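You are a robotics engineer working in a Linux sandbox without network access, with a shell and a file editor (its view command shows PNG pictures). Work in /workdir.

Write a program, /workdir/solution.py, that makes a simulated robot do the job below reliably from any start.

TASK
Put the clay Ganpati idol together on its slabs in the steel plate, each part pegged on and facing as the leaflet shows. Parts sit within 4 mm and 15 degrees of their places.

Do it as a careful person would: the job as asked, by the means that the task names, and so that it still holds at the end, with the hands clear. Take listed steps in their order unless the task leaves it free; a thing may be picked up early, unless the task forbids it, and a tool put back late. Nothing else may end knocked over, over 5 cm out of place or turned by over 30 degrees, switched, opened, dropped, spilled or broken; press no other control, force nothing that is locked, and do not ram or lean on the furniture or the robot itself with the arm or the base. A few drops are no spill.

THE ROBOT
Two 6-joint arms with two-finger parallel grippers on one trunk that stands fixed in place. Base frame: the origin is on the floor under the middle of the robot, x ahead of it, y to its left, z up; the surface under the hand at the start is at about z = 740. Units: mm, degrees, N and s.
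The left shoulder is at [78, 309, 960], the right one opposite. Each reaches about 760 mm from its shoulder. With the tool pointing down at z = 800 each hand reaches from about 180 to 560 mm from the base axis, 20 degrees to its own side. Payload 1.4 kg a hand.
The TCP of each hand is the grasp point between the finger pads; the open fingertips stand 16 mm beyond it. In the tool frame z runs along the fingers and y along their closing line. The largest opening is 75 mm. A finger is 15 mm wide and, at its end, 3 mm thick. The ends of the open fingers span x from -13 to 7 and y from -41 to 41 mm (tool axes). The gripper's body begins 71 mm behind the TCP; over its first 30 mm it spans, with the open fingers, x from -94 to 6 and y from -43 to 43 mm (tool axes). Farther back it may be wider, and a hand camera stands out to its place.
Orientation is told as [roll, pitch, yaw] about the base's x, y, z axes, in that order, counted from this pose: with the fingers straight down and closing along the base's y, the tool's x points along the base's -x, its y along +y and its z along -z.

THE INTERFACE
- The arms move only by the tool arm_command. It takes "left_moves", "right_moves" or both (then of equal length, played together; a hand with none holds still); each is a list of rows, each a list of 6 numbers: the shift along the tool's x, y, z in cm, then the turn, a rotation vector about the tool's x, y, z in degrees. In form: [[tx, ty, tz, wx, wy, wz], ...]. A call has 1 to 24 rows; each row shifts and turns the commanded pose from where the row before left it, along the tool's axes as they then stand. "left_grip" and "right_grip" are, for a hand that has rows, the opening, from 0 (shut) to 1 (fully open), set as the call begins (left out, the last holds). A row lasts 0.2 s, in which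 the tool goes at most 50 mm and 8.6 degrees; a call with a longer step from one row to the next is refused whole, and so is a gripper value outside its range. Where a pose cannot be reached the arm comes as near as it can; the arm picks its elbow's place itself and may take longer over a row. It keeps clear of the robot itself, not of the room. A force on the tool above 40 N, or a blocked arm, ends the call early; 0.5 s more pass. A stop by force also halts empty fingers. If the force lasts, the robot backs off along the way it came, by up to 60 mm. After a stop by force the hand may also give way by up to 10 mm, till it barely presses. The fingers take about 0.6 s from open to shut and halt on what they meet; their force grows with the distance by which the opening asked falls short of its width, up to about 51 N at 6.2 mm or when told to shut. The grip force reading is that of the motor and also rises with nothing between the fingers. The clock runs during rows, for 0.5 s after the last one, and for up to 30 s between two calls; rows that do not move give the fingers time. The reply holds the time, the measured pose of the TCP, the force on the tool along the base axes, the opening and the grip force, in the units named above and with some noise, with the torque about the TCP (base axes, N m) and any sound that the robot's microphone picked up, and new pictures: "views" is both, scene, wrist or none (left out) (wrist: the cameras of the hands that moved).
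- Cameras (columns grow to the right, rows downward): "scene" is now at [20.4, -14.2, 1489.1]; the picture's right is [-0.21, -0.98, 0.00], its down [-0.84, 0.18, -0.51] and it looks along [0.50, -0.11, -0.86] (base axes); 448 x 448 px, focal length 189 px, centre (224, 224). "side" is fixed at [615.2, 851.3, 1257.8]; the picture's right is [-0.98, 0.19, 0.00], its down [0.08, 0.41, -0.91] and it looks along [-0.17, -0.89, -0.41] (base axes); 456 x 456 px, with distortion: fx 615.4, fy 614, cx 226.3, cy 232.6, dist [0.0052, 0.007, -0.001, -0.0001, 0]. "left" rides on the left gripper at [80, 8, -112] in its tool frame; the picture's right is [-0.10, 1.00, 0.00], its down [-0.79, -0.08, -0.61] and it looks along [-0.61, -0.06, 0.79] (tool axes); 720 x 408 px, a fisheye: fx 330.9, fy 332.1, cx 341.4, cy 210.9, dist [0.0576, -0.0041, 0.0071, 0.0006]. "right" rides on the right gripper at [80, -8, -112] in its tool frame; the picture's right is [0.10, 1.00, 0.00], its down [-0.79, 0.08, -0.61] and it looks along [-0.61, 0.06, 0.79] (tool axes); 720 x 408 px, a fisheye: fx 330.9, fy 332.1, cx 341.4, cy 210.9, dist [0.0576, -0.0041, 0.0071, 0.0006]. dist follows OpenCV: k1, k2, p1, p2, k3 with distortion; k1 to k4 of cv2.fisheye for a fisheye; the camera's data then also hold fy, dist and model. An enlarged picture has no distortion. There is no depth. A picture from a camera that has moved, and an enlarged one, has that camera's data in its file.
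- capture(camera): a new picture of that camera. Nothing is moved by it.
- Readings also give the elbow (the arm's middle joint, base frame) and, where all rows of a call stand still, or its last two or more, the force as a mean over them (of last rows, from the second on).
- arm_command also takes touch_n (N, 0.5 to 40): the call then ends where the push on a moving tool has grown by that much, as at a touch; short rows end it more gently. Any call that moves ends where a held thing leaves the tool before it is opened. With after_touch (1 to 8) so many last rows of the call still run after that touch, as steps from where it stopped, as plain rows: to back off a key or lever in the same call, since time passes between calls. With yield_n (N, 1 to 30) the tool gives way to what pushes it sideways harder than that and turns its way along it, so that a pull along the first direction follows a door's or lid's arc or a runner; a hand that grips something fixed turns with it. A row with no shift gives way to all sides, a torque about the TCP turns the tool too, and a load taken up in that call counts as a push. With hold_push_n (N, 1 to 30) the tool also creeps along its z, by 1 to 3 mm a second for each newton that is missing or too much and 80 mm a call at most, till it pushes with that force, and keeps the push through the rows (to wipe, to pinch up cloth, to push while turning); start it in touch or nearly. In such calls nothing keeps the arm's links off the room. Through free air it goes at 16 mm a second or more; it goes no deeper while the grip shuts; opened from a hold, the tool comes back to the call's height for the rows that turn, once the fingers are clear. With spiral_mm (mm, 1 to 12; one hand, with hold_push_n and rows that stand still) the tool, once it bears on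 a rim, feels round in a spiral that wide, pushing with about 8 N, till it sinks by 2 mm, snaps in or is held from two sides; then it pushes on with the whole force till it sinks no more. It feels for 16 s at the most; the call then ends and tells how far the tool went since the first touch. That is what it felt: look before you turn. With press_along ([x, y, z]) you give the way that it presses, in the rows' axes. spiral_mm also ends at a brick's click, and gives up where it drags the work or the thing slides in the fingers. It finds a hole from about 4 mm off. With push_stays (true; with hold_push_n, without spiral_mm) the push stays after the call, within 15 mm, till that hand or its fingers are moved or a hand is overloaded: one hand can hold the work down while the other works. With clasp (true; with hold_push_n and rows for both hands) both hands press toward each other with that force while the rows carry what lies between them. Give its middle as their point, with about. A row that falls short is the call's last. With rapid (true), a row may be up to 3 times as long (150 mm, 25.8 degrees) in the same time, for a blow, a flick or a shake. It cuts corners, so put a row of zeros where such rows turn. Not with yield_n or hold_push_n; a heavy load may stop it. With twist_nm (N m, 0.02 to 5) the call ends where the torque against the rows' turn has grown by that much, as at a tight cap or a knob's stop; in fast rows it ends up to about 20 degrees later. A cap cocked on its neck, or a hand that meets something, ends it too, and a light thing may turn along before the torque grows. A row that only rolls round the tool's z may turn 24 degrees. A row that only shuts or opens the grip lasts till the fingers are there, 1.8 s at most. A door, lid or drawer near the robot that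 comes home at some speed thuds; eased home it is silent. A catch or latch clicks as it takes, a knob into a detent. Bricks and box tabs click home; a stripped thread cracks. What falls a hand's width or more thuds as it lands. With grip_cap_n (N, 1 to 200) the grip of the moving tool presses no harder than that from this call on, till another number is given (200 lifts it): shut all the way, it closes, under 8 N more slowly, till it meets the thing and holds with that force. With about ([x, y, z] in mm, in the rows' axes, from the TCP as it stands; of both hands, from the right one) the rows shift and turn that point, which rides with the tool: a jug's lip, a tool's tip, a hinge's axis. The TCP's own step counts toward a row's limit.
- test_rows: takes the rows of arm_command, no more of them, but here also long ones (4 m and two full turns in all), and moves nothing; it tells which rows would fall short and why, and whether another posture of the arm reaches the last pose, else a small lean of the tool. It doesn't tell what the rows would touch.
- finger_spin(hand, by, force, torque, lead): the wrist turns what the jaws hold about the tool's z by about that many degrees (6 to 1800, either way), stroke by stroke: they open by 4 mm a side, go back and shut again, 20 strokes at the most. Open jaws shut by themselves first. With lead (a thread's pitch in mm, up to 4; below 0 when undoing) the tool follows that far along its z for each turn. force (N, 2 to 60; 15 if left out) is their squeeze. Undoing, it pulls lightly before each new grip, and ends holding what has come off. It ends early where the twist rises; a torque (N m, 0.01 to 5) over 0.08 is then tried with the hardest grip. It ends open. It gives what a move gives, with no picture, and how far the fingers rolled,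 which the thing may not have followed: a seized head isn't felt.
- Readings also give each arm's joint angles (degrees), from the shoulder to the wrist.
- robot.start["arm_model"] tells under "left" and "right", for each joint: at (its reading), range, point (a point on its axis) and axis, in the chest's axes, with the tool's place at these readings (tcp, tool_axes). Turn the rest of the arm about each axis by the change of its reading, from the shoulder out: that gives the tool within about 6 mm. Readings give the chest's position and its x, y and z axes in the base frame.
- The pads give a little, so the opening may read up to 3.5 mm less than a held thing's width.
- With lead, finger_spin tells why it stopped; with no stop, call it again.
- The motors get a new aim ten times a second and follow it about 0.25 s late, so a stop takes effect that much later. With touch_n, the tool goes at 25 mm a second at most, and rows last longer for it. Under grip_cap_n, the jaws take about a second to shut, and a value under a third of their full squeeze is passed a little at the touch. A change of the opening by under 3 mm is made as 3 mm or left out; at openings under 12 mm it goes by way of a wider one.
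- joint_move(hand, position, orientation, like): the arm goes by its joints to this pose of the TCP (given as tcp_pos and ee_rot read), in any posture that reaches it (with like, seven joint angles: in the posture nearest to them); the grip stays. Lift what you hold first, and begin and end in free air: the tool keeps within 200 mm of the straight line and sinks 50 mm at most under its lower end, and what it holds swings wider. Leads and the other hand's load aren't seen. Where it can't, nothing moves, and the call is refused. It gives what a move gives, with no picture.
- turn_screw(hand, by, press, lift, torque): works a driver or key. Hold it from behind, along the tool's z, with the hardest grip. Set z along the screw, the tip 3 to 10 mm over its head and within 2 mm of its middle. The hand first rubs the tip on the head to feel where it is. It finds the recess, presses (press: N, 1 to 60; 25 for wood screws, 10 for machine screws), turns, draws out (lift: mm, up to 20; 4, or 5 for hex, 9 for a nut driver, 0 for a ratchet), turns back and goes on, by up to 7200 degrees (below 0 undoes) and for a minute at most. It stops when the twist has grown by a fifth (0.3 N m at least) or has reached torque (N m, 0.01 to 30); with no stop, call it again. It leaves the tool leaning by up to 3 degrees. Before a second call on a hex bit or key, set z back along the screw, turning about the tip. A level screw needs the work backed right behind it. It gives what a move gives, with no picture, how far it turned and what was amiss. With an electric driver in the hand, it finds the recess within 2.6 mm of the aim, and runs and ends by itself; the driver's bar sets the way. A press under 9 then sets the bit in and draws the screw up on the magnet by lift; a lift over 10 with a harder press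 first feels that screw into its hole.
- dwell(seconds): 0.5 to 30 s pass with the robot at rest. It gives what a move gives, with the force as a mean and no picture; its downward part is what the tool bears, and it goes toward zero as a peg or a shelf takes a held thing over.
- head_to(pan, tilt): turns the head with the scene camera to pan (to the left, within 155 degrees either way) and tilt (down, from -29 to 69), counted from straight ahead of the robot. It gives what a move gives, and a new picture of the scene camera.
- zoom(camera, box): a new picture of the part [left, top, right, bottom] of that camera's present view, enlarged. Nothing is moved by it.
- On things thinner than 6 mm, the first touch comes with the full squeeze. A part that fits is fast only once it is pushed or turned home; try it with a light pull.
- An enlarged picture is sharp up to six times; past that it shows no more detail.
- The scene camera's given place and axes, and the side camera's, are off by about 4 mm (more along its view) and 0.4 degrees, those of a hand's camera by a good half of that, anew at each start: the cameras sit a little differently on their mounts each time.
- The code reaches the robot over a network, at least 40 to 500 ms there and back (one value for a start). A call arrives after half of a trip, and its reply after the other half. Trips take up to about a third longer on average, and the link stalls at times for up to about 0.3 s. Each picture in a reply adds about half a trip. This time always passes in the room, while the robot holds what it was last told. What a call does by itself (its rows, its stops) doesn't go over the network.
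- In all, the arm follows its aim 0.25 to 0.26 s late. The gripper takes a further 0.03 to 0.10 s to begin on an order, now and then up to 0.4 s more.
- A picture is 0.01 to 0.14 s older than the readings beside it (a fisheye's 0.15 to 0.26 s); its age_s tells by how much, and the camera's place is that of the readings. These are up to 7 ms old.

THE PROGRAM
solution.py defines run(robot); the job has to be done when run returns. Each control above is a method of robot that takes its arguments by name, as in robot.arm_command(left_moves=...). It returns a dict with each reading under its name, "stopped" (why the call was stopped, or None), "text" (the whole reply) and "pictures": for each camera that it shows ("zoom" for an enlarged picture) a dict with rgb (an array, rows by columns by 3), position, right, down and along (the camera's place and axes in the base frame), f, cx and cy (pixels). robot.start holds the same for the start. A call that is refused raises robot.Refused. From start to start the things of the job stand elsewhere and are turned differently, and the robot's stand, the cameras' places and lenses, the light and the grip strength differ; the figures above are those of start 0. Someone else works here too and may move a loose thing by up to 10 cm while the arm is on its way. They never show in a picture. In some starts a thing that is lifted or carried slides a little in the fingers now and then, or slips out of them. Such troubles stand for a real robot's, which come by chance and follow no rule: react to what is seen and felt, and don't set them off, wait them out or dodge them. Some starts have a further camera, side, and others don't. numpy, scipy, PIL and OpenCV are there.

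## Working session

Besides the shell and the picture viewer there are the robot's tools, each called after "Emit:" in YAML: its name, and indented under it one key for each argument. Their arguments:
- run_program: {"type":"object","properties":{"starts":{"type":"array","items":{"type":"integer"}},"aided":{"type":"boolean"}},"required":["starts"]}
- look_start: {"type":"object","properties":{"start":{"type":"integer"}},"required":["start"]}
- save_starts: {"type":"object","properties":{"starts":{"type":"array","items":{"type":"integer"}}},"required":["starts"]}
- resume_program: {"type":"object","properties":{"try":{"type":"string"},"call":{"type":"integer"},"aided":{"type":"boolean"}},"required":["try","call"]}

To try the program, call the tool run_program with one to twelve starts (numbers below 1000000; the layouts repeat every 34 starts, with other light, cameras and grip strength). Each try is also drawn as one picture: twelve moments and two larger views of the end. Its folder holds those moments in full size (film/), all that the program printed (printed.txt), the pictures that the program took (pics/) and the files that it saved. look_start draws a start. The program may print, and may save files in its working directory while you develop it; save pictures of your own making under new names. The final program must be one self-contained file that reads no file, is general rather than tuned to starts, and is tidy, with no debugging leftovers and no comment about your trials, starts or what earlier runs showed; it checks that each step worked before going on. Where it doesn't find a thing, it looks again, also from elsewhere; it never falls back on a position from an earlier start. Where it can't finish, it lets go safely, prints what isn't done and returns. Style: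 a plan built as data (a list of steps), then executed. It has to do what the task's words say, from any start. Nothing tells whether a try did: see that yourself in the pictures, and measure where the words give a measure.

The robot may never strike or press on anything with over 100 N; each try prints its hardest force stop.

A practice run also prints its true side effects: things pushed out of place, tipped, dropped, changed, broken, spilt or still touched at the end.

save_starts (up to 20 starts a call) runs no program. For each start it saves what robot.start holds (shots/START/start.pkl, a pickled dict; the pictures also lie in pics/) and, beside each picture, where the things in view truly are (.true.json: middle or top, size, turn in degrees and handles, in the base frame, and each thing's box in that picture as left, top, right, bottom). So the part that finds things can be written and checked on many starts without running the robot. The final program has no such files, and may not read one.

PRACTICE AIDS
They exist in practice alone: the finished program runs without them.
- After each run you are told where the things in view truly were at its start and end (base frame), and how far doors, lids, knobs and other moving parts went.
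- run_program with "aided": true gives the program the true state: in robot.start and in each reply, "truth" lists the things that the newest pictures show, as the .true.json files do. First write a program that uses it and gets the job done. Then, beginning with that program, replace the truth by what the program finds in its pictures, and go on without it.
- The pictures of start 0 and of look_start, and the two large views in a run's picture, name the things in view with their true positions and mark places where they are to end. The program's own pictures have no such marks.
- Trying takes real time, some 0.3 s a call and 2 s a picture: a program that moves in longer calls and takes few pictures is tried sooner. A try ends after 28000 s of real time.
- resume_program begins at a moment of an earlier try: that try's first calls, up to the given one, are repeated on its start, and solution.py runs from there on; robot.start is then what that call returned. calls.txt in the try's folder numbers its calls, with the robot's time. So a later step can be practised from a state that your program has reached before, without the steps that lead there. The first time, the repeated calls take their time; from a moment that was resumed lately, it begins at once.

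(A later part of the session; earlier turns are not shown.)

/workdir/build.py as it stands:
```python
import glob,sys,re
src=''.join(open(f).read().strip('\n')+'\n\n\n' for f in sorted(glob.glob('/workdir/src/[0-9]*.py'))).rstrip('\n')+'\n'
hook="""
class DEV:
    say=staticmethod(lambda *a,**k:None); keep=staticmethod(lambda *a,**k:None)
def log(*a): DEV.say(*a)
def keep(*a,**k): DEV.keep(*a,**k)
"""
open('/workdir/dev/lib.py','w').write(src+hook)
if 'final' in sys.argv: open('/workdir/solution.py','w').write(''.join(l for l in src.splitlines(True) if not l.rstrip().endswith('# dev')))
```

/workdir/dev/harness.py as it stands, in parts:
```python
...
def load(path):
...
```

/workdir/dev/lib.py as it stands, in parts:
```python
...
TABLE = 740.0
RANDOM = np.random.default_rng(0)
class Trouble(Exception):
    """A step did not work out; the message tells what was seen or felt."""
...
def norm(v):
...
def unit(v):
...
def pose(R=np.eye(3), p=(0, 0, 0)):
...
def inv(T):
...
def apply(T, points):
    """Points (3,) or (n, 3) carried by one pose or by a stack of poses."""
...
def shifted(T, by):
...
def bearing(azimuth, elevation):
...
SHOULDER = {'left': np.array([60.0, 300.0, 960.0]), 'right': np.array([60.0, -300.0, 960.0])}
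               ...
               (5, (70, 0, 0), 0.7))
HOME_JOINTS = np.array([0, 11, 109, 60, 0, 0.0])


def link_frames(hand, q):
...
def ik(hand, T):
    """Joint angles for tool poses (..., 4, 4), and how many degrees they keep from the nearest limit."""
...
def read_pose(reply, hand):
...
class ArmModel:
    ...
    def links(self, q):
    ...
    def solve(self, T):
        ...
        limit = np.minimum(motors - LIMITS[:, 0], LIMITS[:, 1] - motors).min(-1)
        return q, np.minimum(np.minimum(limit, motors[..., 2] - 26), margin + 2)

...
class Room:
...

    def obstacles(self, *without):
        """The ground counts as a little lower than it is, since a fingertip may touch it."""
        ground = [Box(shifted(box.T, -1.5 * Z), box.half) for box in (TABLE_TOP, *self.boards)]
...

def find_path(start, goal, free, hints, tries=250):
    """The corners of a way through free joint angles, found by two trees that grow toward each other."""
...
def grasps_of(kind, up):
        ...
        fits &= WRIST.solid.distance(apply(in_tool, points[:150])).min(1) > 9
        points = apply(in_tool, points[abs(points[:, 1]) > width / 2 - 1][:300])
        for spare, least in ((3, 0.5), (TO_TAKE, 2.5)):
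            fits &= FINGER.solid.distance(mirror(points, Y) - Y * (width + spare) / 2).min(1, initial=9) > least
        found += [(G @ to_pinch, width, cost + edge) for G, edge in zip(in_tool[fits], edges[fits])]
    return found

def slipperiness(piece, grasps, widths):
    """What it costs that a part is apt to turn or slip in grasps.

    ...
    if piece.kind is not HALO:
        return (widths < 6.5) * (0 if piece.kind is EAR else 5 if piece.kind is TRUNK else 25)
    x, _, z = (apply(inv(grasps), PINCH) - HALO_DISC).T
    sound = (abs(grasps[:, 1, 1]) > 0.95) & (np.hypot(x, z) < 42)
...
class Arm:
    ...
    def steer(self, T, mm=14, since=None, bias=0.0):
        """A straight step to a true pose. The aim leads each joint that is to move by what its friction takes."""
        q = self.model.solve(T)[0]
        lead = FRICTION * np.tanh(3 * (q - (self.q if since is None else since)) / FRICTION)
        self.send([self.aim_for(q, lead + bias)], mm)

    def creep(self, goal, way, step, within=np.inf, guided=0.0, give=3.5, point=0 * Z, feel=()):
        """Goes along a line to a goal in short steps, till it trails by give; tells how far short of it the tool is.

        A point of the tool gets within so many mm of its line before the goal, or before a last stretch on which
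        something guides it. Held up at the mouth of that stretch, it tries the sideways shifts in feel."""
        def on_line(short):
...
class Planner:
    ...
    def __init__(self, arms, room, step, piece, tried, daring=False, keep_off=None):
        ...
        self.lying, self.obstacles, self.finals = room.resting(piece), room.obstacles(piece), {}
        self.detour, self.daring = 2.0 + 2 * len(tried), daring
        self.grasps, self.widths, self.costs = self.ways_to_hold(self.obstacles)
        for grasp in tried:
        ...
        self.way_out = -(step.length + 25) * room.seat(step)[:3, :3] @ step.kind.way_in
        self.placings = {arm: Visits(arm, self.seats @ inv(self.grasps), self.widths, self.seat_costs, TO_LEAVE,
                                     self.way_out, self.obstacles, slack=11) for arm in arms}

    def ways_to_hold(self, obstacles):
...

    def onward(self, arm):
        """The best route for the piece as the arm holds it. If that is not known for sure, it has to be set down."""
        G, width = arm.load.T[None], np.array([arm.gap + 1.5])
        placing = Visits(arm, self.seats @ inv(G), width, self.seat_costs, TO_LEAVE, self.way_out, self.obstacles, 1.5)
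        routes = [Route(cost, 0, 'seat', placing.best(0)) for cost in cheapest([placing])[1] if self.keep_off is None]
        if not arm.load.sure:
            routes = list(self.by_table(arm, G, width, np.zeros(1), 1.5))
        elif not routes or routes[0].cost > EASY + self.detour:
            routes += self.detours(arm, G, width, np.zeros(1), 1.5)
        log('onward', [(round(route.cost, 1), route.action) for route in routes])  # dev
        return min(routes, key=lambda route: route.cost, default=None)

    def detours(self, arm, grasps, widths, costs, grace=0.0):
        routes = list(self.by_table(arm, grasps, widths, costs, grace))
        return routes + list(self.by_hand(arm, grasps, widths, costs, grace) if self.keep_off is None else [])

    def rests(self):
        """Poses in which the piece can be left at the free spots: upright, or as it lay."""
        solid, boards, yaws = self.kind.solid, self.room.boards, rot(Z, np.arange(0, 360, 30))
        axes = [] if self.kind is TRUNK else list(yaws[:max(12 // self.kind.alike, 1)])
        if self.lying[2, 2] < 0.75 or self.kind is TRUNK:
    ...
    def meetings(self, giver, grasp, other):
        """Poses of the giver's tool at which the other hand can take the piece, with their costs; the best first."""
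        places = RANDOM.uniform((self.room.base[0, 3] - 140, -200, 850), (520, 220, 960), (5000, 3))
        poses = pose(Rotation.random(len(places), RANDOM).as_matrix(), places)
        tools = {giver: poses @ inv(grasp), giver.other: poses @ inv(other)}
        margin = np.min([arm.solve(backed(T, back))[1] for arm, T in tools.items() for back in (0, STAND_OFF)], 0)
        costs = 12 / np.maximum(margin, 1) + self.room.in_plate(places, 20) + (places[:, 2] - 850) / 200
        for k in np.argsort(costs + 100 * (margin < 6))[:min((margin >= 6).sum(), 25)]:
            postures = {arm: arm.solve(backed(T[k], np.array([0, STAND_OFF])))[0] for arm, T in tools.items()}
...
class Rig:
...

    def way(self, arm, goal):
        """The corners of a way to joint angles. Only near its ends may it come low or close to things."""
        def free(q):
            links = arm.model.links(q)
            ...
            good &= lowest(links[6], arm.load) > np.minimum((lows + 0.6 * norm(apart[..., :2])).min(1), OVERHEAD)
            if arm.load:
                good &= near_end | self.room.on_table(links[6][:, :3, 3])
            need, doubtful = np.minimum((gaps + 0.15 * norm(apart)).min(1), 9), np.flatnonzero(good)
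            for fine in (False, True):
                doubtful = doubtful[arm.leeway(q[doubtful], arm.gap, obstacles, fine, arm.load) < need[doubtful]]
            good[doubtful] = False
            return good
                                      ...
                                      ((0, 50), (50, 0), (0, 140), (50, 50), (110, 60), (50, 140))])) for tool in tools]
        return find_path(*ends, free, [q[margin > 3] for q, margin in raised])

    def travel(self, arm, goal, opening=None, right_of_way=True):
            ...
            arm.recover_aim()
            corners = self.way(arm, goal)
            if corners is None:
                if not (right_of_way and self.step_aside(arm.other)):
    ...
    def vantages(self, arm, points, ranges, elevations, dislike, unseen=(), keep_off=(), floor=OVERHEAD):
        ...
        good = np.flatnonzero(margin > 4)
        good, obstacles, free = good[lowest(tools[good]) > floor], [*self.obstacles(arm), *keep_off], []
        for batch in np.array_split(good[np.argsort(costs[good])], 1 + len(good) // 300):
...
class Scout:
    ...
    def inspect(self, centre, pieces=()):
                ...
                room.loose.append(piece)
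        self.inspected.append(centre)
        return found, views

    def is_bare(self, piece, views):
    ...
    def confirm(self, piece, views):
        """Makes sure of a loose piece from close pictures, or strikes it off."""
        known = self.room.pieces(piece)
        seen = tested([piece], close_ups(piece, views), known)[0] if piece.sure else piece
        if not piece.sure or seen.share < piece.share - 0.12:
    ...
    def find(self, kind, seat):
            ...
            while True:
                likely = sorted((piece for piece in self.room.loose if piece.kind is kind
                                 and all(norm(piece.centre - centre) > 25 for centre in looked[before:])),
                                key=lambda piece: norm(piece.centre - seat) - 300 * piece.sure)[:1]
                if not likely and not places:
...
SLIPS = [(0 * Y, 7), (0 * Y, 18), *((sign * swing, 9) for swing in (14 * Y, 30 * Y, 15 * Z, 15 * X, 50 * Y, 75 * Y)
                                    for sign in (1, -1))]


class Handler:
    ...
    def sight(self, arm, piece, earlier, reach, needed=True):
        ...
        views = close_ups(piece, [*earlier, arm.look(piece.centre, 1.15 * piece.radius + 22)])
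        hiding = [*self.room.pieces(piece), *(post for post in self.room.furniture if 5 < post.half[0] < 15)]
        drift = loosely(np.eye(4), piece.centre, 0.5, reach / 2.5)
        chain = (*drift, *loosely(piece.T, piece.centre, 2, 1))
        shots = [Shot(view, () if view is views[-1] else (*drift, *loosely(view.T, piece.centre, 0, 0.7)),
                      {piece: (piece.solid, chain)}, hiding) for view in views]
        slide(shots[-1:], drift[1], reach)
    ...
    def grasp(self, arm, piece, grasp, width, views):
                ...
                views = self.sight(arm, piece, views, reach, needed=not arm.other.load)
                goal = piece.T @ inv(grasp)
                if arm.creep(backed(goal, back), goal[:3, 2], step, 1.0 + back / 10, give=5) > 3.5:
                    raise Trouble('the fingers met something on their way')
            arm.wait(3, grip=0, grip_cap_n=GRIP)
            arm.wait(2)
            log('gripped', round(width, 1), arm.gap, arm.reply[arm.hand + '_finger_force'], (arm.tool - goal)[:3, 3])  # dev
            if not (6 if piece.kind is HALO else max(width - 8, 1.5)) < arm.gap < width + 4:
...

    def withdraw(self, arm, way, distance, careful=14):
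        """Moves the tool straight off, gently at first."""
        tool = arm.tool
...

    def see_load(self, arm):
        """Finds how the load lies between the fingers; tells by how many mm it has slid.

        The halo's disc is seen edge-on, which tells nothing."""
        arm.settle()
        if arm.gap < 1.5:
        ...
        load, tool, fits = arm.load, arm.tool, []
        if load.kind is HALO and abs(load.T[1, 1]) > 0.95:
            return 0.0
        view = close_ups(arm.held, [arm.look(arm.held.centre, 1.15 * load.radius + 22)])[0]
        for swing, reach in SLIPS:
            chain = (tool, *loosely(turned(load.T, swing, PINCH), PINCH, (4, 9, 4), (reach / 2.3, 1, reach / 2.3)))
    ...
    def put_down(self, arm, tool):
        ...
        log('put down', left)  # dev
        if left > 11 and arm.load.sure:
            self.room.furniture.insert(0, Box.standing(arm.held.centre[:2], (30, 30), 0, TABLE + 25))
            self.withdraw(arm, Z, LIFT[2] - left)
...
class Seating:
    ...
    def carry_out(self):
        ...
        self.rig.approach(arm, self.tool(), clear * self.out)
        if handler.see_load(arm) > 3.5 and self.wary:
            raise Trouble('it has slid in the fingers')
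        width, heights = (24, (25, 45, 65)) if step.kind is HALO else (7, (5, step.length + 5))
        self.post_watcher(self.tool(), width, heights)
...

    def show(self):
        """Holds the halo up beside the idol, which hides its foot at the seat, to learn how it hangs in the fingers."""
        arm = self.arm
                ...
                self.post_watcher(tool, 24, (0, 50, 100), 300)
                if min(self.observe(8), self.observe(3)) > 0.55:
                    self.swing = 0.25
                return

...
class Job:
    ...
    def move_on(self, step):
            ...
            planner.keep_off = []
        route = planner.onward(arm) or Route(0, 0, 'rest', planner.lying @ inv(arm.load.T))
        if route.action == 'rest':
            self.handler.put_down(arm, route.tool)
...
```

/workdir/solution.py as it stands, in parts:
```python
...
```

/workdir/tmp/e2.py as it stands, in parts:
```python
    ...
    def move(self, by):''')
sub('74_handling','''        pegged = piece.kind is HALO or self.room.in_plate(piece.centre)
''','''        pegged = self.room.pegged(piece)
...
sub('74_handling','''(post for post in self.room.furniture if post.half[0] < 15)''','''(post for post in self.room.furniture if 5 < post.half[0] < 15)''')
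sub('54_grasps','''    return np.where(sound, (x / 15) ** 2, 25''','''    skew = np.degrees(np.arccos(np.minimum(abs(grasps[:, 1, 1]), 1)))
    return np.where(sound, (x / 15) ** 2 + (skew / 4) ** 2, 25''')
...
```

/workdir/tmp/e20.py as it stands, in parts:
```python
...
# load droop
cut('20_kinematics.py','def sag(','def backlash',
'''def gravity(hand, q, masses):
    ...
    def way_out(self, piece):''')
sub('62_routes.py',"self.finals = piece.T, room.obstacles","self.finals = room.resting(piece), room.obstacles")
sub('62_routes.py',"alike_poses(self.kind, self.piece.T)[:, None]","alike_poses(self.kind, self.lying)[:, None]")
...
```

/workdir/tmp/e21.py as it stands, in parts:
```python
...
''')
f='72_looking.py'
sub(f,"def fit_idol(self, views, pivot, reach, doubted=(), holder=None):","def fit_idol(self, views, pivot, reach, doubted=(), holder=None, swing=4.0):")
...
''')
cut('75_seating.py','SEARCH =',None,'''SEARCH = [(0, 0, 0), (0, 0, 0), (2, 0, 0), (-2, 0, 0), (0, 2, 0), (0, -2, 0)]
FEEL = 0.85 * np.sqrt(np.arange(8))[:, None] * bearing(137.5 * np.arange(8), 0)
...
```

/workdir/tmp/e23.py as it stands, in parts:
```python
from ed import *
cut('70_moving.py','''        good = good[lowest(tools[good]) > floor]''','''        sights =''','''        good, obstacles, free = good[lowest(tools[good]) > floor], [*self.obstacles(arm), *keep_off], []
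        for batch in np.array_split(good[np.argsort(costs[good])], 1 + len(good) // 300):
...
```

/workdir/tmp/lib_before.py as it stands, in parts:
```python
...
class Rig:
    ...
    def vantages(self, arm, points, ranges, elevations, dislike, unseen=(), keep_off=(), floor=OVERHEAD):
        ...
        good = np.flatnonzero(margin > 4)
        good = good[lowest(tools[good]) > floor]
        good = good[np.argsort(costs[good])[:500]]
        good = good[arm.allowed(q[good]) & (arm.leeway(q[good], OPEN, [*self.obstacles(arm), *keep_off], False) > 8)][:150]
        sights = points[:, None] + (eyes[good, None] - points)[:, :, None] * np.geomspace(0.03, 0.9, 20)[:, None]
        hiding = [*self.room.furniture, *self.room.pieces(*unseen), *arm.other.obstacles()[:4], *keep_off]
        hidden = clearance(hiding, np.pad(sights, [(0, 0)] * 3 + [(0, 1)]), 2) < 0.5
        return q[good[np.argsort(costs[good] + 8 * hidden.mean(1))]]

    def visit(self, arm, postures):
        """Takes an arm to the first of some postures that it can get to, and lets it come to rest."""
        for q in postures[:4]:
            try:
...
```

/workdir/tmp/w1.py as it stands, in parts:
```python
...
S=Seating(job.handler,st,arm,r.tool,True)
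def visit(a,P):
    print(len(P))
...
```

```bash
cd /workdir && cat tmp/ed.py && cat > tmp/e40.py <<'E'
from ed import *
# straight elbow
sub('60_arm', """        \"\"\"A straight step to a true pose. The aim leads each joint that is to move by what its friction takes.\"\"\"
        q = self.model.solve(T)[0]
        lead = FRICTION * np.tanh(3 * (q - (self.q if since is None else since)) / FRICTION)
        self.send([self.aim_for(q, lead + bias)], mm)
""", """        \"\"\"A straight step to a true pose. The aim leads each joint that is to move by what its friction takes.

        It stops short of a stretched elbow, with which the arm would be unsteady.\"\"\"
        q = self.model.solve(T)[0]
        lead = FRICTION * np.tanh(3 * (q - (self.q if since is None else since)) / FRICTION)
        aim = self.aim_for(q, lead + bias)
        while ik(self.hand, aim)[0][2] < STRETCHED + 2:
            aim = shifted(aim, 0.3 * unit(SHOULDER[self.hand] - backed(aim, 166)[:3, 3]))
        self.send([aim], mm)
""")
sub('20_kinematics', "HOME_JOINTS = np.array([0, 11, 109, 60, 0, 0.0])\n", "HOME_JOINTS = np.array([0, 11, 109, 60, 0, 0.0])\nSTRETCHED = 26.0\n")
sub('20_kinematics', "motors[..., 2] - 26)", "motors[..., 2] - STRETCHED)")
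# grasp
sub('74_handling', """                goal = piece.T @ inv(grasp)
                if arm.creep(backed(goal, back), goal[:3, 2], step, 1.0 + back / 10, give=5) > 3.5:
                    raise Trouble('the fingers met something on their way')
""", """                goal = piece.T @ inv(grasp)
                if arm.creep(backed(goal, back), goal[:3, 2], step, 1.0 + back / 10, give=8) > 3.5:
                    raise Trouble('the fingers met something on their way')
            if by_the_rim(piece.kind, width):
                self.touch_down(arm)
""")
sub('74_handling', """    def withdraw(self, arm, way, distance, careful=14):
""", """    def touch_down(self, arm):
        \"\"\"Sets the fingertips on the ground if they are near it, so that a flat part can't slip out under them.\"\"\"
        tips = carried(arm.tool, finger_balls(arm.gap))
        height = (tips[:, 2] - tips[:, 3] - level_at(self.room.levels, tips[:, :3])).min()
        log('tips', height)  # dev
        if -1.5 < height < 4:
            arm.creep(shifted(arm.tool, -(height + 2.5) * Z), -Z, 2, guided=10, give=4)

    def withdraw(self, arm, way, distance, careful=14):
""")
sub('54_grasps', """def slipperiness(piece, grasps, widths):
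""", """def by_the_rim(kind, widths):
    \"\"\"Whether grasps hold an ear edge to edge, which only serves to lift it when it lies flat.\"\"\"
    return np.greater(widths, 30) & (kind is EAR)


def slipperiness(piece, grasps, widths):
""")
sub('54_grasps', "        return (widths < 6.5) * (0 if piece.kind is EAR else 5 if piece.kind is TRUNK else 25)\n",
    "        thin = 0 if piece.kind is EAR else 5 if piece.kind is TRUNK else 25\n        return thin * (widths < 6.5) + 4 * by_the_rim(piece.kind, widths)\n")
# routes
sub('62_routes', """        self.placings = {arm: Visits(arm, self.seats @ inv(self.grasps), self.widths, self.seat_costs, TO_LEAVE,
                                     self.way_out, self.obstacles, slack=11) for arm in arms}
""", """        self.placings = {arm: self.placing(arm, self.grasps, self.widths, slack=11) for arm in arms}

    def placing(self, arm, grasps, widths, grace=0.0, slack=0.0):
        costs = self.seat_costs + 15 * by_the_rim(self.kind, widths)
        return Visits(arm, self.seats @ inv(grasps), widths, costs, TO_LEAVE, self.way_out, self.obstacles, grace, slack)
""")
sub('62_routes', "        self.detour, self.daring = 2.0 + 2 * len(tried), daring\n", "        self.detour, self.daring, self.begun = 2.0 + 2 * len(tried), daring, Counter()\n")
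cut('62_routes', "    def onward(self, arm):", "    def detours(", '''    def onward(self, arm):
        """The best route for the piece as the arm holds it. If that is not known for sure, it has to be set down.

        An action costs more with each time that the arm has begun it in vain."""
        def cost(route):
            return route.cost + 6 * self.begun[arm, route.action]

        G, width = arm.load.T[None], np.array([arm.gap + 1.5])
        placing = self.placing(arm, G, width, 1.5, 6)
        routes = [Route(cost, 0, 'seat', placing.best(0)) for cost in cheapest([placing])[1] if self.keep_off is None]
        if not arm.load.sure:
            routes = list(self.by_table(arm, G, width, np.zeros(1), 1.5))
        elif not routes or cost(routes[0]) > EASY + self.detour:
            routes += self.detours(arm, G, width, np.zeros(1), 1.5)
        log('onward', [(round(cost(route), 1), route.action) for route in routes])  # dev
        route = min(routes, key=cost, default=Route(0, 0, 'rest', self.lying @ inv(arm.load.T)))
        self.begun[arm, route.action] += 1
        return route

''')
sub('62_routes', "routes = [Route(cost, 0, 'seat', placing.best(0)) for cost in cheapest([placing])[1] if self.keep_off is None]",
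 "routes = [Route(total, 0, 'seat', placing.best(0)) for total in cheapest([placing])[1] if self.keep_off is None]")
sub('76_job', "        route = planner.onward(arm) or Route(0, 0, 'rest', planner.lying @ inv(arm.load.T))\n", "        route = planner.onward(arm)\n")
sub('62_routes', """        places = RANDOM.uniform((self.room.base[0, 3] - 140, -200, 850), (520, 220, 960), (5000, 3))
""", """        nearest = self.room.base[0, 3] - 140
        places = RANDOM.uniform((nearest, -200, 830), (520, 220, 960), (7000, 3))
""")
sub('62_routes', """        costs = 12 / np.maximum(margin, 1) + self.room.in_plate(places, 20) + (places[:, 2] - 850) / 200
""", """        costs = (12 / np.maximum(margin, 1) + self.room.in_plate(places, 20) + (places[:, 2] - 850) / 100
                 + np.maximum(nearest + 60 - places[:, 0], 0) / 50)
""")
sub('62_routes', "[:min((margin >= 6).sum(), 25)]", "[:min((margin >= 6).sum(), 40)]")
# carrying low
sub('70_moving', """    def way(self, arm, goal):
        \"\"\"The corners of a way to joint angles. Only near its ends may it come low or close to things.\"\"\"
""", """    def way(self, arm, goal, careful=False):
        \"\"\"The corners of a way to joint angles. Only near its ends may it come low or close to things.

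        A careful way keeps low and off the table's edge, so that a part that slips out stays on the table.\"\"\"
""")
sub('70_moving', """            if arm.load:
                good &= near_end | self.room.on_table(links[6][:, :3, 3])
""", """            if arm.load:
                good &= near_end | self.room.on_table(links[6][:, :3, 3])
            if careful:
                good &= links[6][:, 2, 3] < max(*tools[:, 2, 3], TABLE + 160) + 45
                good &= links[6][:, 0, 3] > min(*tools[:, 0, 3], self.room.base[0, 3] - 70) - 25
""")
sub('70_moving', "        return find_path(*ends, free, [q[margin > 3] for q, margin in raised])\n",
 "        corners = find_path(*ends, free, [q[margin > 3] for q, margin in raised], 120 if careful else 250)\n        log('way', corners is not None) if careful else None  # dev\n        return self.way(arm, goal) if careful and corners is None else corners\n")
sub('70_moving', "corners = self.way(arm, goal)\n", "corners = self.way(arm, goal, bool(arm.load))\n")
sub('52_room', "def find_path(start, goal, free, hints, tries=250):", "def find_path(start, goal, free, hints, tries):")
# vantages
cut('70_moving', "        good, obstacles, free = good[lowest", "    def visit(", '''        good = good[lowest(tools[good]) > floor]
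        sights = points[:, None] + (eyes[good, None] - points)[:, :, None] * np.geomspace(0.03, 0.9, 20)[:, None]
        hiding = [*self.room.furniture, *self.room.pieces(*unseen), *arm.other.obstacles()[:4], *keep_off]
        costs[good] += 8 * (clearance(hiding, np.pad(sights, [(0, 0)] * 3 + [(0, 1)]), 2) < 0.5).mean(1)
        obstacles, free = [*self.obstacles(arm), *keep_off], []
        for batch in np.array_split(good[np.argsort(costs[good])], 1 + len(good) // 200):
            if len(free) < 4:
                free += list(batch[arm.allowed(q[batch]) & (arm.leeway(q[batch], OPEN, obstacles, False) > 8)])
        return q[np.array(free, int)]

''')
# looking
sub('52_room', """    def obstacles(self, *without):
""", """    def hiding(self, piece):
        \"\"\"What may stand between a camera and a piece: the other parts and the post.\"\"\"
        return [*self.pieces(piece), *(post for post in self.furniture if 5 < post.half[0] < 15)]

    def obstacles(self, *without):
""")
sub('74_handling', "        hiding = [*self.room.pieces(piece), *(post for post in self.room.furniture if 5 < post.half[0] < 15)]\n", "")
sub('74_handling', "{piece: (piece.solid, chain)}, hiding) for view in views]", "{piece: (piece.solid, chain)}, self.room.hiding(piece)) for view in views]")
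sub('72_looking', "        known = self.room.pieces(piece)\n        seen = tested", "        known = self.room.hiding(piece)\n        seen = tested")
sub('72_looking', """        self.inspected.append(centre)
        return found, views
""", """        for piece, twin in itertools.combinations(sorted(found, key=lambda piece: -piece.share), 2):
            if twin in room.loose and piece.distance(apply(twin.T, thinned(twin.solid.points, 100))).mean() < 4:
                room.loose.remove(twin)
        self.inspected.append(centre)
        return [piece for piece in found if piece in room.loose], views
""")
sub('72_looking', """                likely = sorted((piece for piece in self.room.loose if piece.kind is kind
                                 and all(norm(piece.centre - centre) > 25 for centre in looked[before:])),
""", """                likely = sorted((piece for piece in self.room.loose if piece.kind is kind
                                 and sum(norm(piece.centre - at) < 25 for at in looked[before:]) <= 2 * piece.sure),
""")
# loads
sub('74_handling', "                                    for sign in (1, -1))]\n", "                                    for sign in (1, -1))]\nHALO_SLIPS = [(swing * Y, 48) for swing in (0, 15, -15, 30, -30, 50, -50)]\n")
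sub('74_handling', """    def see_load(self, arm):
        \"\"\"Finds how the load lies between the fingers; tells by how many mm it has slid.

        The halo's disc is seen edge-on, which tells nothing.\"\"\"
""", """    def see_load(self, arm, watcher=None):
        \"\"\"Finds how the load lies between the fingers; tells by how many mm it has slid.

        The halo takes the other arm as a watcher, since the hand's own camera sees its disc edge-on.\"\"\"
""")
sub('74_handling', "        if load.kind is HALO and abs(load.T[1, 1]) > 0.95:\n", "        if load.kind is HALO and abs(load.T[1, 1]) > 0.95 and not watcher:\n")
sub('74_handling', "[arm.look(arm.held.centre, 1.15 * load.radius + 22)])[0]\n        for swing, reach in SLIPS:", "[(watcher or arm).look(arm.held.centre, 1.15 * load.radius + 22)])[0]\n        for swing, reach in HALO_SLIPS if watcher else SLIPS:")
sub('74_handling', "        if left > 11 and arm.load.sure:\n", "        if left > 11 and arm.load.sure and arm.load.kind is not HALO:\n")
sub('75_seating', """                if min(self.observe(8), self.observe(3)) > 0.55:
                    self.swing = 0.25
""", """                if self.observe(8) < 0.5 and self.wary and self.handler.see_load(arm, arm.other) > 8:
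                    raise Trouble('it has slid in the fingers')
                if self.observe(3) > 0.55:
                    self.swing = 0.25
""")
sub('75_seating', """        if handler.see_load(arm) > 3.5 and self.wary:
            raise Trouble('it has slid in the fingers')
""", """        slid = handler.see_load(arm)
        if self.wary and (slid > 9 or slid > 3.5 and not self.has_room()):
            raise Trouble('it has slid in the fingers')
""")
sub('75_seating', """    def show(self):
""", """    def has_room(self):
        \"\"\"Whether the hand can get to the seat with the part as it now lies in the fingers.\"\"\"
        visit = Visits(self.arm, self.tool()[None, None], self.arm.gap + 1.5, 0, TO_LEAVE,
                       (self.step.length + 25) * self.out, self.room.obstacles(), 1.5)
        return len(cheapest([visit])[0]) > 0

    def show(self):
""")
E
cd tmp && python e40.py && cd .. && python build.py && grep -n "def unexplained" -A14 src/*.py && grep -n "def silhouette" -A16 src/4*.py | head -40; grep -n "class Box" -A28 src/*.py; grep -n "def level_at" -A8 src/*.py
```

```text
def path(f): return f if '/' in f else '/workdir/src/'+f+('' if f.endswith('.py') else '.py')
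def sub(f,a,b,n=1):
    p=path(f); s=open(p).read(); assert s.count(a)>=1,(f,a[:60]); assert n!=1 or s.count(a)==1,('many',f,a[:60]); open(p,'w').write(s.replace(a,b))
def cut(f,a,b,new):
    """replaces from a up to (not including) b; b None = end"""
    p=path(f); s=open(p).read(); i=s.index(a); j=len(s) if b is None else s.index(b,i+1); open(p,'w').write(s[:i]+new+s[j:])
src/49_recognise.py:25:def unexplained(view, known):
src/49_recognise.py-26-    """The map of clay without what known bodies cover."""
src/49_recognise.py-27-    clay = view.clay.copy()
src/49_recognise.py-28-    for body in known:
src/49_recognise.py-29-        clay[silhouette(body, view, 1.5)] = 0
src/49_recognise.py-30-    return clay
src/49_recognise.py-31-
src/49_recognise.py-32-
src/49_recognise.py-33-def suggestions(view, region, kinds, boards, whole):
src/49_recognise.py-34-    """Pieces whose outline suits a region of a picture that faces it, or a part of it; the likeliest first."""
src/49_recognise.py-35-    pieces = []
src/49_recognise.py-36-    for kind in kinds:
src/49_recognise.py-37-        level = BOARD - 6 + (-kind.low[2] if kind is HALO else 0.5 * kind.solid.radius)
src/49_recognise.py-38-        scale = view.scale(view.on_level(view.c, level))
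src/49_recognise.py-39-        areas = region.sum() / scale ** 2 * np.array((0.7, 1.45) if whole else (0.15, 3))
src/46_fit.py:135:def silhouettes(solid):
src/46_fit.py-136-    """A solid seen from all sides: its axes in the camera's, and its outline's points, normals, length and area."""
src/46_fit.py-137-    sides = np.arange(190) + 0.5
src/46_fit.py-138-    axes, points, normals, lengths, areas = [], [], [], [], []
src/46_fit.py-139-    spacing = solid.radius / 16
src/46_fit.py-140-    for way in bearing(137.508 * sides, np.degrees(np.arcsin(2 * sides / len(sides) - 1))):
src/46_fit.py-141-        R = frame(way, Z)
src/46_fit.py-142-        rim, facing = solid.rim(solid.centre - 500 * way, spacing)
src/46_fit.py-143-        rim = (rim - solid.centre) @ R
src/46_fit.py-144-        rim = rim[:, :2] * 500 / (500 + rim[:, 2:])
src/46_fit.py-145-        chosen = np.linspace(0, len(rim) - 1, 40).astype(int)
src/46_fit.py-146-        axes.append(R.T)
src/46_fit.py-147-        points.append(rim[chosen])
src/46_fit.py-148-        normals.append((facing[chosen] @ R)[:, :2])
src/46_fit.py-149-        lengths.append(len(rim) * spacing)
src/46_fit.py-150-        areas.append(len(np.unique(np.rint(solid.points @ R[:, :2] / 1.2) @ [1, 1009])) * 1.44)
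src/46_fit.py-151-    rolls = rot(Z, np.arange(0, 360, 15))
--
src/48_survey.py:68:def silhouette(body, view, margin=0.0):
src/48_survey.py-69-    mask, scale = marked(view, view.project(apply(body.T, body.solid.points))), view.scale(body.centre)
src/48_survey.py-70-    return grown(grown(mask, (margin + 1) * scale), -scale) if mask.any() else mask
src/48_survey.py-71-
src/48_survey.py-72-
src/48_survey.py-73-def mosaic(tiles, whole, low, high):
src/48_survey.py-74-    """Enlarged pictures from one eye, matched in brightness to the whole one, as one that looks straight down."""
src/48_survey.py-75-    eye, scale = whole.eye, 1.2
src/48_survey.py-76-    size = np.int32(scale * np.subtract(high, low))
src/48_survey.py-77-    plan = View(np.zeros((*size, 3), np.uint8), pose(frame(-Z, -Y), eye), scale * (eye[2] - TABLE),
src/48_survey.py-78-                scale * (np.array(high) - eye[:2])[::-1])
src/48_survey.py-79-    total, weights = np.zeros((*size, 3), np.float32), np.full((*size, 1), 1e-6, np.float32)
src/48_survey.py-80-    for tile in tiles:
src/48_survey.py-81-        height, width = tile.rgb.shape[:2]
src/48_survey.py-82-        uv = np.dstack(np.meshgrid(np.linspace(20, width - 20, 25), np.linspace(20, height - 20, 25)))
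src/48_survey.py-83-        gain = np.median((sample(whole.rgb, whole.project(eye + 500 * tile.rays(uv))) + 1.0) / (sample(tile.rgb, uv) + 1.0),
src/48_survey.py-84-                         (0, 1))
src/48_survey.py:9:class Box:
src/48_survey.py-10-    T: np.ndarray
src/48_survey.py-11-    half: np.ndarray
src/48_survey.py-12-
src/48_survey.py-13-    @property
src/48_survey.py-14-    def centre(self):
src/48_survey.py-15-        return self.T[:3, 3]
src/48_survey.py-16-
src/48_survey.py-17-    @property
src/48_survey.py-18-    def radius(self):
src/48_survey.py-19-        return norm(self.half)
src/48_survey.py-20-
src/48_survey.py-21-    @classmethod
src/48_survey.py-22-    def standing(cls, centre, size, yaw, top):
src/48_survey.py-23-        return cls(pose(rot(Z, yaw), (*centre, top - 100)), np.array([size[0] / 2, size[1] / 2, 100]))
src/48_survey.py-24-
src/48_survey.py-25-    def distance(self, points):
src/48_survey.py-26-        return block((points - self.T[:3, 3]) @ self.T[:3, :3], 0, self.half)
src/48_survey.py-27-
src/48_survey.py-28-    def looms(self, _):
src/48_survey.py-29-        return 180
src/48_survey.py-30-
src/48_survey.py-31-    def hides(self, points, eye):
src/48_survey.py-32-        starts, ways = apply(inv(self.T), points), (eye - points) @ self.T[:3, :3] + 1e-9
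src/48_survey.py-33-        faces = (np.array([-self.half, self.half])[:, None] - starts) / ways
src/48_survey.py-34-        return faces.min(0).max(1, initial=0) < faces.max(0).min(1, initial=1)
src/48_survey.py-35-
src/48_survey.py-36-
src/48_survey.py-37-def level_at(boards, points):
src/48_survey.py:37:def level_at(boards, points):
src/48_survey.py-38-    """The height of the table, or of the last of the boards, under points."""
src/48_survey.py-39-    level = np.full(np.shape(points)[:-1], TABLE)
src/48_survey.py-40-    for board in boards:
src/48_survey.py-41-        level[board.distance(points * np.array([1, 1, 0]) + Z * TABLE) < 0] = board.centre[2] + board.half[2]
src/48_survey.py-42-    return level
src/48_survey.py-43-
src/48_survey.py-44-
src/48_survey.py-45-def blobs(mask, least):
```

```bash
cd /workdir && cat > tmp/e41.py <<'E'
from ed import *
sub('49_recognise', """    for body in known:
        clay[silhouette(body, view, 1.5)] = 0
""", """    for body in known:
        if isinstance(body, Body):
            clay[silhouette(body, view, 1.5)] = 0
""")
E
cd tmp && python e41.py && cd .. && python build.py && cat > tmp/w1.py <<'E'
import sys,time; sys.path.insert(0,'/workdir/dev')
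from off import *
from show import view_of
np.set_printoptions(precision=1,suppress=True,linewidth=200)
E=load('/workdir/runs/022_start120')
job,st=job_at('022_start120',2444); arm=job.holder
e=[e for e in E if e['_name']=='observe' and e['_n']==2453][0]
v=view_of(e['shots'][1]['view']); r=[x for x in E if x['_name']=='arm_command' and x['_n']==2451][0]
arm.note(r); arm.aim=read_pose(r,arm.hand); arm.settle=lambda:None
class W: 
    def look(s,*a): return v
t=time.process_time(); print(job.handler.see_load(arm,W()),time.process_time()-t)
# trunk behind the post
E=load('/workdir/runs/022_start116'); job,st=job_at('022_start116',1320); room=job.room
for n in (1346,1354,1392):
    e=[e for e in E if e['_name']=='confirm' and e['_n']==n and e['shots'][0]['things']['p'][0]=='TRUNK'][0]
    views=[view_of(s['view']) for s in e['shots']]; p=Piece(TRUNK,e['shots'][0]['things']['p'][1]); room.loose=[p]
    print(n,job.scout.confirm(p,views))
for arm in job.rig.arms:
    t=time.process_time(); c=p.centre; P=job.rig.vantages(arm,c+15*np.r_[bearing(np.arange(0,360,90),0),[Z]],(220,340),(20,85),lambda w,q:0,[p]); print(len(P),time.process_time()-t)
    t=time.process_time(); c=apply(room.base,(0,0,60)); P=job.rig.vantages(arm,c+15*np.r_[bearing(np.arange(0,360,90),0),[Z]],(220,340),(20,85),lambda w,q:0,[p]); print(len(P),time.process_time()-t)
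E
python tmp/w1.py
```

```text
load 1 0.82 [-5.9  0.1 40.2] [-0.3 -1.  -0.2] 8.7
40.60712793812984 0.18115164000000128
seen trunk False 0.93 [ 3.1 -5.6 -4.8]
1346 True
seen trunk False 0.91 [ 1.5 -8.1 -8.5]
1354 True
seen trunk False 0.83 [ 4.  -6.1 -4.8]
1392 True
193 0.0350113659999991
72 0.08224446900000082
17 0.024444840000001022
119 0.32342372600000147
```

```bash
cd /workdir && cat tmp/allg2.py | head -30; python tmp/allg2.py EAR 3 9 | cut -c1-190; grep -n "def ear" -A10 src/42_shapes.py
```

```text
import sys; sys.path.insert(0,'/workdir/dev')
from off import *
np.set_printoptions(precision=1,suppress=True,linewidth=220)
for g in pickle.load(open('/workdir/tmp/allg.pkl','rb')):
    if g['kind']!=sys.argv[1] or not float(sys.argv[2])<g['width']<float(sys.argv[3]): continue
    S=getattr(lib,g['kind']).solid; G=g['G']; P=apply(G,S.points); c=np.flatnonzero((P[:,0]<7)&(P[:,2]<16)&(P[:,2]-P[:,0]<20))
    ends=c[np.argsort(P[c,1])][[[0,1,2,3],[-1,-2,-3,-4]]]; sp=P[ends].mean(1); nn=S.normals[ends].mean(1)@G[:3,:3].T
    print(g['run'][1:].replace('start',''),g['n'],'air' if g['air'] else '   ','w%.0f'%g['width'],'line',G[1,:3],'spots',S.points[ends].mean(1).round().astype(int).tolist(),'pad xz',sp[:,[0,2]].round().astype(int).tolist(),'sk',angle(nn*[[-1],[1]],sp[1]-sp[0]).round().astype(int),*g['o'][:6])
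17_13 1322     w5 line [-0.  1. -0.] spots [[6, -3, 8], [-7, 3, 8]] pad xz [[-5, -1], [7, -5]] sk [52 95] g+0.9/0 L0/1 L0/1 v-0
17_13 1510     w5 line [-0.  1.  0.] spots [[19, -2, 4], [-7, 3, 7]] pad xz [[-18, 1], [7, -4]] sk [79 97] g+0.7/2 L1/2 L0/1 v0
17_5 1294     w5 line [-0.  1. -0.] spots [[-8, -3, 8], [-8, 4, 8]] pad xz [[7, -6], [7, -7]] sk [42 46] g+0.7/1 L1/3 L1/1 v-0
17_5 1469 air w5 line [0. 1. 0.] spots [[-9, -2, 14], [12, 3, 16]] pad xz [[7, -4], [-8, 12]] sk [76 77] g-0.1/2 L1/2 L3/9 !id_in_the_fingers L3/5 v1
17_6 1531     w5 line [ 0. -1.  0.] spots [[-9, 3, 12], [10, -2, 10]] pad xz [[-11, 8], [7, 13]] sk [82 75] g+0.8/1 L2/8 L7/16? !ped:_out_of_reach L1/8? put
17_6 1650     w5 line [-0.  1. -0.] spots [[-8, -4, 7], [-8, 4, 7]] pad xz [[7, -5], [7, -5]] sk [42 47] g+0.8/2 L2/2 L0/1 !fingers_as_it_did L0/2 !fingers_as_it_did
18_10 1431     w5 line [ 0. -1.  0.] spots [[-7, 2, 15], [15, -2, 13]] pad xz [[-15, 5], [6, 0]] sk [77 77] g+0.9/2 L1/1 L1/0 v-0 !no_way_to_take_it !no_way_to_take_it
18_2 1453 air w5 line [0. 1. 0.] spots [[-4, -2, 1], [19, 2, 6]] pad xz [[7, 15], [-10, -1]] sk [78 77] g+1.1/1 L1/3 L1/1 v-0
18_7 1459     w5 line [-0.  1.  0.] spots [[-9, -4, 9], [-9, 4, 9]] pad xz [[7, -5], [7, -4]] sk [43 44] g+1.0/2 L1/3 L1/1 v-0
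18_7 1621 air w5 line [-0.  1. -0.] spots [[20, -2, 5], [-5, 3, -12]] pad xz [[-18, -1], [7, 15]] sk [78 87] g+1.0/2 L0/2 L1/2 v-1
20_35 1562 air w5 line [-0.  1.  0.] spots [[15, -2, 13], [-7, 3, 16]] pad xz [[-14, 6], [7, -2]] sk [77 77] g+0.6/1 L1/1 L1/1 v-1
20_36 1541 air w5 line [ 0.  1. -0.] spots [[-5, -2, 1], [20, 3, -1]] pad xz [[7, 15], [-15, 3]] sk [79 78] g+1.1/1 L1/2 L1/0 v-1
20_37 1553     w5 line [ 0.2  0.9 -0.3] spots [[-6, -2, 18], [-1, 2, 10]] pad xz [[3, 9], [6, 16]] sk [45 62] g-2.5/2 L4/14 L1/2 v-0
20_42 1569     w5 line [-0. -1.  0.] spots [[-9, 3, 10], [-9, -3, 11]] pad xz [[1, 16], [1, 16]] sk [30 35] g-0.4/0 L2/6 L1/1? !id_in_the_fingers L1/2 put
20_44 1370     w5 line [-0.  1.  0.] spots [[-9, -4, 9], [-9, 4, 8]] pad xz [[7, -8], [7, -7]] sk [45 48] g+1.0/1 L1/1 L0/1 v-0
20_44 1670 air w5 line [-0.  1.  0.] spots [[13, -3, 1], [-6, 3, -11]] pad xz [[-12, 3], [7, 15]] sk [ 71 101] g+1.0/1 L1/2 L1/1 v-1
20_48 1887     w5 line [-0.  1. -0.] spots [[-9, -4, 8], [-8, 4, 7]] pad xz [[7, -8], [7, -7]] sk [47 48] g+0.9/2 L1/1 L1/2 v-0
20_48 2064 air w5 line [-0.  1. -0.] spots [[-7, -3, 7], [-8, 3, 7]] pad xz [[7, 15], [7, 16]] sk [32 40] g+0.4/0 L1/2 L0/1 v-0
20_49 1520 air w5 line [-0.  1. -0.] spots [[-9, -3, 10], [-8, 3, 10]] pad xz [[7, -4], [7, -3]] sk [30 31] g+0.9/1 L1/2 L1/1 v-1
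20_49 1614     w5 line [-0. -1. -0.] spots [[-11, 5, 9], [-11, -6, 9]] pad xz [[0, 16], [0, 16]] sk [35 35] g+5.4/2 L1/2 L1/3? !id_in_the_fingers !no_way_to_take_it !no_way_to_take_it
20_49 1828 air w5 line [ 0.  1. -0.] spots [[-9, -2, 14], [12, 2, 12]] pad xz [[6, -3], [-4, 16]] sk [76 77] g-0.4/2 L1/2 L3/1 v7 v12 v11
20_51 1410     w5 line [-0.  1.  0.] spots [[-8, -3, 11], [-9, 3, 12]] pad xz [[7, -4], [7, -6]] sk [18 16] g+1.1/1 L1/2 L0/1 v-1
20_51 1552     w5 line [-0.  1.  0.] spots [[-9, -5, -3], [-9, 5, -3]] pad xz [[7, 15], [7, 15]] sk [43 43] g+1.1/2 L4/3 L1/1 v-1
22_102 1755 air w5 line [-0.  1.  0.] spots [[19, -2, 6], [-7, 3, 8]] pad xz [[-18, 2], [7, -6]] sk [78 97] g+1.1/1 L1/1 L1/1 v-1
22_103 1341 air w5 line [0. 1. 0.] spots [[-1, -2, 20], [19, 2, 7]] pad xz [[7, -7], [-1, 15]] sk [76 77] g-1.4/0 L1/1 L1/2 v-1
22_105 1873     w5 line [ 0.2  0.9 -0.3] spots [[-6, -2, 18], [-1, 2, 10]] pad xz [[3, 9], [6, 16]] sk [47 64] g-2.3/2 L4/15 L1/2 v5
22_108 1539     w5 line [-0.  1. -0.] spots [[16, -2, 13], [-8, 3, 12]] pad xz [[-14, 5], [7, -5]] sk [78 80] g+0.9/4 L1/1 L1/1 v-1
22_110 1559     w5 line [-0. -1.  0.] spots [[-10, 4, 10], [-10, -4, 10]] pad xz [[1, 16], [1, 16]] sk [47 48] g+5.6/1 !it_as_they_should
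22_110 1616     w5 line [-0. -1. -0.] spots [[17, 2, 11], [-5, -2, 13]] pad xz [[6, -5], [-12, 8]] sk [77 78] g+0.9/2 L1/3 L0/1? !id_in_the_fingers L1/0 put
22_112 1328 air w5 line [-0.  1. -0.] spots [[-8, -4, -5], [-8, 4, -5]] pad xz [[7, 15], [7, 15]] sk [51 51] g+1.0/3 L0/2 L0/1 v-0
22_112 1434     w5 line [-0. -1. -0.] spots [[15, 3, 13], [-7, -3, 9]] pad xz [[6, -6], [-11, 9]] sk [77 92] g+0.8/1 L0/1 L1/28? !id_in_the_fingers L1/1 v6
22_113 1657 air w5 line [-0.  1. -0.] spots [[19, -2, 7], [-6, 3, 7]] pad xz [[-18, 0], [7, -5]] sk [77 94] g+1.1/2 L1/4 L1/1 v-1
22_113 1746     w5 line [-0.  1.  0.] spots [[-8, -3, 8], [-8, 3, 8]] pad xz [[7, -6], [7, -6]] sk [38 41] g+0.7/1 L2/5 L1/1 v-1
22_116 2014     w5 line [-0.  1. -0.] spots [[-9, -4, 8], [-9, 4, 8]] pad xz [[7, -8], [7, -7]] sk [47 47] g+1.0/1 L1/2 L1/1 v-0
22_116 2165 air w5 line [-0.  1. -0.] spots [[-8, -4, -5], [-8, 5, -5]] pad xz [[7, 16], [7, 15]] sk [50 50] g+1.0/2 L2/3 L1/2 v-1
22_117 1728 air w5 line [-0.  1. -0.] spots [[15, -2, 14], [-9, 2, 14]] pad xz [[-12, 8], [7, -7]] sk [78 78] g+1.0/2 L1/4 L0/2 v-1
22_117 1837     w5 line [-0. -1. -0.] spots [[-10, 4, 10], [-10, -4, 10]] pad xz [[-3, 16], [-3, 16]] sk [46 49] g+5.4/2 !it_as_they_should
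22_117 1881     w5 line [-0. -1. -0.] spots [[16, 2, 12], [-7, -3, 8]] pad xz [[6, -7], [-12, 8]] sk [76 99] g+1.0/1 L1/1 L1/13? !id_in_the_fingers L10/38? !id_in_the_fingers
22_117 2007 air w5 line [-0.  1. -0.] spots [[-8, -5, -5], [-8, 5, -5]] pad xz [[7, 15], [7, 15]] sk [46 46] g+1.0/1 L1/3 L1/1 v-1
22_120 1962     w5 line [ 0. -1. -0.] spots [[-10, 3, 13], [11, -2, 7]] pad xz [[-13, 7], [7, 15]] sk [77 77] g+0.2/1 L1/1 L0/1 v-0
22_120 2101 air w5 line [-0.  1. -0.] spots [[20, -2, 5], [-5, 3, -8]] pad xz [[-18, -1], [7, 10]] sk [78 92] g+1.1/1 L1/1 L1/0 v-0
53:def ear(p):
54-    root = limb(p, (-13.2, 0, -22, 7.8), (-13.8, 0, 6.0, 6.8))
55-    flap = rounded(2, egg(p * [1, 0, 1], (2.7, 0, 0.3), (19.2, 20, 21.8)), abs(p[..., 1]) - 2.5)
56-    return trim(2, blend(2, root, flap), -22 - p[..., 2])
57-
58-
59-def head(p):
60-    p = mirror(p, X)
61-    skull = blend(3, egg(p, (0, 2.1, -8.2), (22.6, 23.9, 25.9)), egg(p, (8.7, -8.2, 3.1), (9.5, 10.0, 9.5)))
62-    clay = trim(3, skull, -19.4 - p[..., 1], p[..., 2] - 15.0, -27 - p[..., 2])
63-    tusk = limb(p, (12.9, -11.7, -17.2, 3.7), (16.6, -24.3, -20.3, 1.8))
```

```bash
cd /workdir && cat > tmp/e42.py <<'E'
from ed import *
sub('54_grasps', """        points = apply(in_tool, points[abs(points[:, 1]) > width / 2 - 1][:300])
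        for spare, least in ((3, 0.5), (TO_TAKE, 2.5)):
            fits &= FINGER.solid.distance(mirror(points, Y) - Y * (width + spare) / 2).min(1, initial=9) > least
""", """        points = mirror(apply(in_tool, points[abs(points[:, 1]) > width / 2 - 1][:300]), Y) - Y * width / 2
        for spare, least in ((3, 0.5), (TO_TAKE, 2.5)):
            fits &= FINGER.solid.distance(points - Y * spare / 2).min(1, initial=9) > least
        edges += np.maximum(3 - FINGER.solid.distance(points[:, points[0, :, 1] > 2]).min(1, initial=3), 0)
""")
E
cd tmp && python e42.py && cd .. && python build.py && cat tmp/rt2.py | head -40; cat > tmp/w2.py <<'E'
import sys,time; sys.path.insert(0,'/workdir/dev')
from off import *
np.set_printoptions(precision=1,suppress=True,linewidth=200)
E
python tmp/p1.py 022_start110:1545 022_start117:1825 022_start108:1635 022_start112:1420 2>&1 | cut -c1-220
```

```text
from rt import *
import resource
def do(A,room,st,p,keep=None,depth=0):
    L=[]; DEV.say=lambda *a:L.append(a); P=Planner(A,room,st,p,[],keep); f=P.first_grasp(); o=''
    if f is None:
        h=P.hindrance()
        if h is None or depth>1: return 'FAIL'
        o='[%s:%s]'%(h[0].kind.shape.__name__[:5],do(A,room,[s for s in PLAN if s.kind is h[0].kind][0],h[0],h[1],depth+1))
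        return o if 'FAIL' in o else o+do(A,room,st,p,keep,depth+1)
    arm,G,w=f; b=min([(c,'' if a[0]=='direct' else x[0]) for a in L for c,x in a[-1]]); o='%s%.0f%s'%(arm.hand[0].upper(),*b)
    if b[0]>30 or keep is not None:
        arm.load=Piece(p.kind,G); arm.gap=w-1.5; r=P.onward(arm); arm.load=None; arm.gap=75
        if r.action=='rest':
            p.T=r.tool@G
            if keep is None: o+='>'+(do(A,room,st,p,None,depth+1) if depth<2 else 'FAIL')
    return o
ONLY=os.environ.get("ONLY","").split(",")
for s in map(int,sys.argv[1:]):
    room,A=world(s); out=[]; t=time.process_time()
    for st in PLAN:
        c=[p for p in room.loose if p.kind is st.kind]; p=min(c,key=lambda p:norm(p.centre-room.seat(st)[:3,3]))
        if ONLY==[""] or st.kind.shape.__name__ in ONLY: out.append(st.kind.shape.__name__[:4]+":"+do(A,room,st,p))
        room.loose.remove(p); p.T=room.seat(st); room.seated[st.name]=p
    print(s,'%.0fs %dMB'%(time.process_time()-t,resource.getrusage(0).ru_maxrss/1024),*out,flush=True)
022_start110:1545 [447. 193. 774.] 7s right pad [ 6.2 -0.   5.5] z [ 0.4  0.6 -0.7] y [-0.9  0.5 -0. ] w5 | direct [13.3, left, 4.8, right]
022_start110:1545 [447. 193. 774.] 5s right pad [ 6.2 -0.   5.5] z [ 0.4  0.6 -0.7] y [-0.9  0.5 -0. ] w5 | direct [13.3, left, 4.8, right]
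022_start117:1825 [ 557. -479.  774.] 5s right pad [ 6.  -0.   5.6] z [ 0.2 -0.6 -0.8] y [ 0.9  0.4 -0. ] w5 | direct [4.4, right]
022_start117:1825 [ 557. -479.  774.] 5s right pad [ 6.  -0.   5.6] z [ 0.2 -0.6 -0.8] y [ 0.9  0.4 -0. ] w5 | direct [4.4, right]
022_start108:1635 [425. 343. 743.] 8s left pad [-16.1  -6.2 -23.7] z [ 0.7  0.  -0.7] y [-0.3  0.9 -0.2] w15 | detours left 22 [44.8, rest, 19.6, pass]
022_start108:1635 [425. 343. 743.] 8s left pad [-16.   -5.9 -24.3] z [ 0.7  0.1 -0.7] y [-0.3  0.9 -0.2] w15 | detours left 22 [44.8, rest, 20.8, pass]
022_start112:1420 [ 473. -554.  763.] 7s right pad [-17.8  -4.9 -17.4] z [ 0.3 -0.7 -0.6] y [ 0.8  0.6 -0.3] w15 | detours right 30 [39.9, rest, 21.7, pass]
022_start112:1420 [ 473. -554.  763.] 7s right pad [-17.8  -4.9 -17.4] z [ 0.3 -0.7 -0.6] y [ 0.8  0.6 -0.3] w15 | detours right 31 [39.9, rest, 21.6, pass]
```

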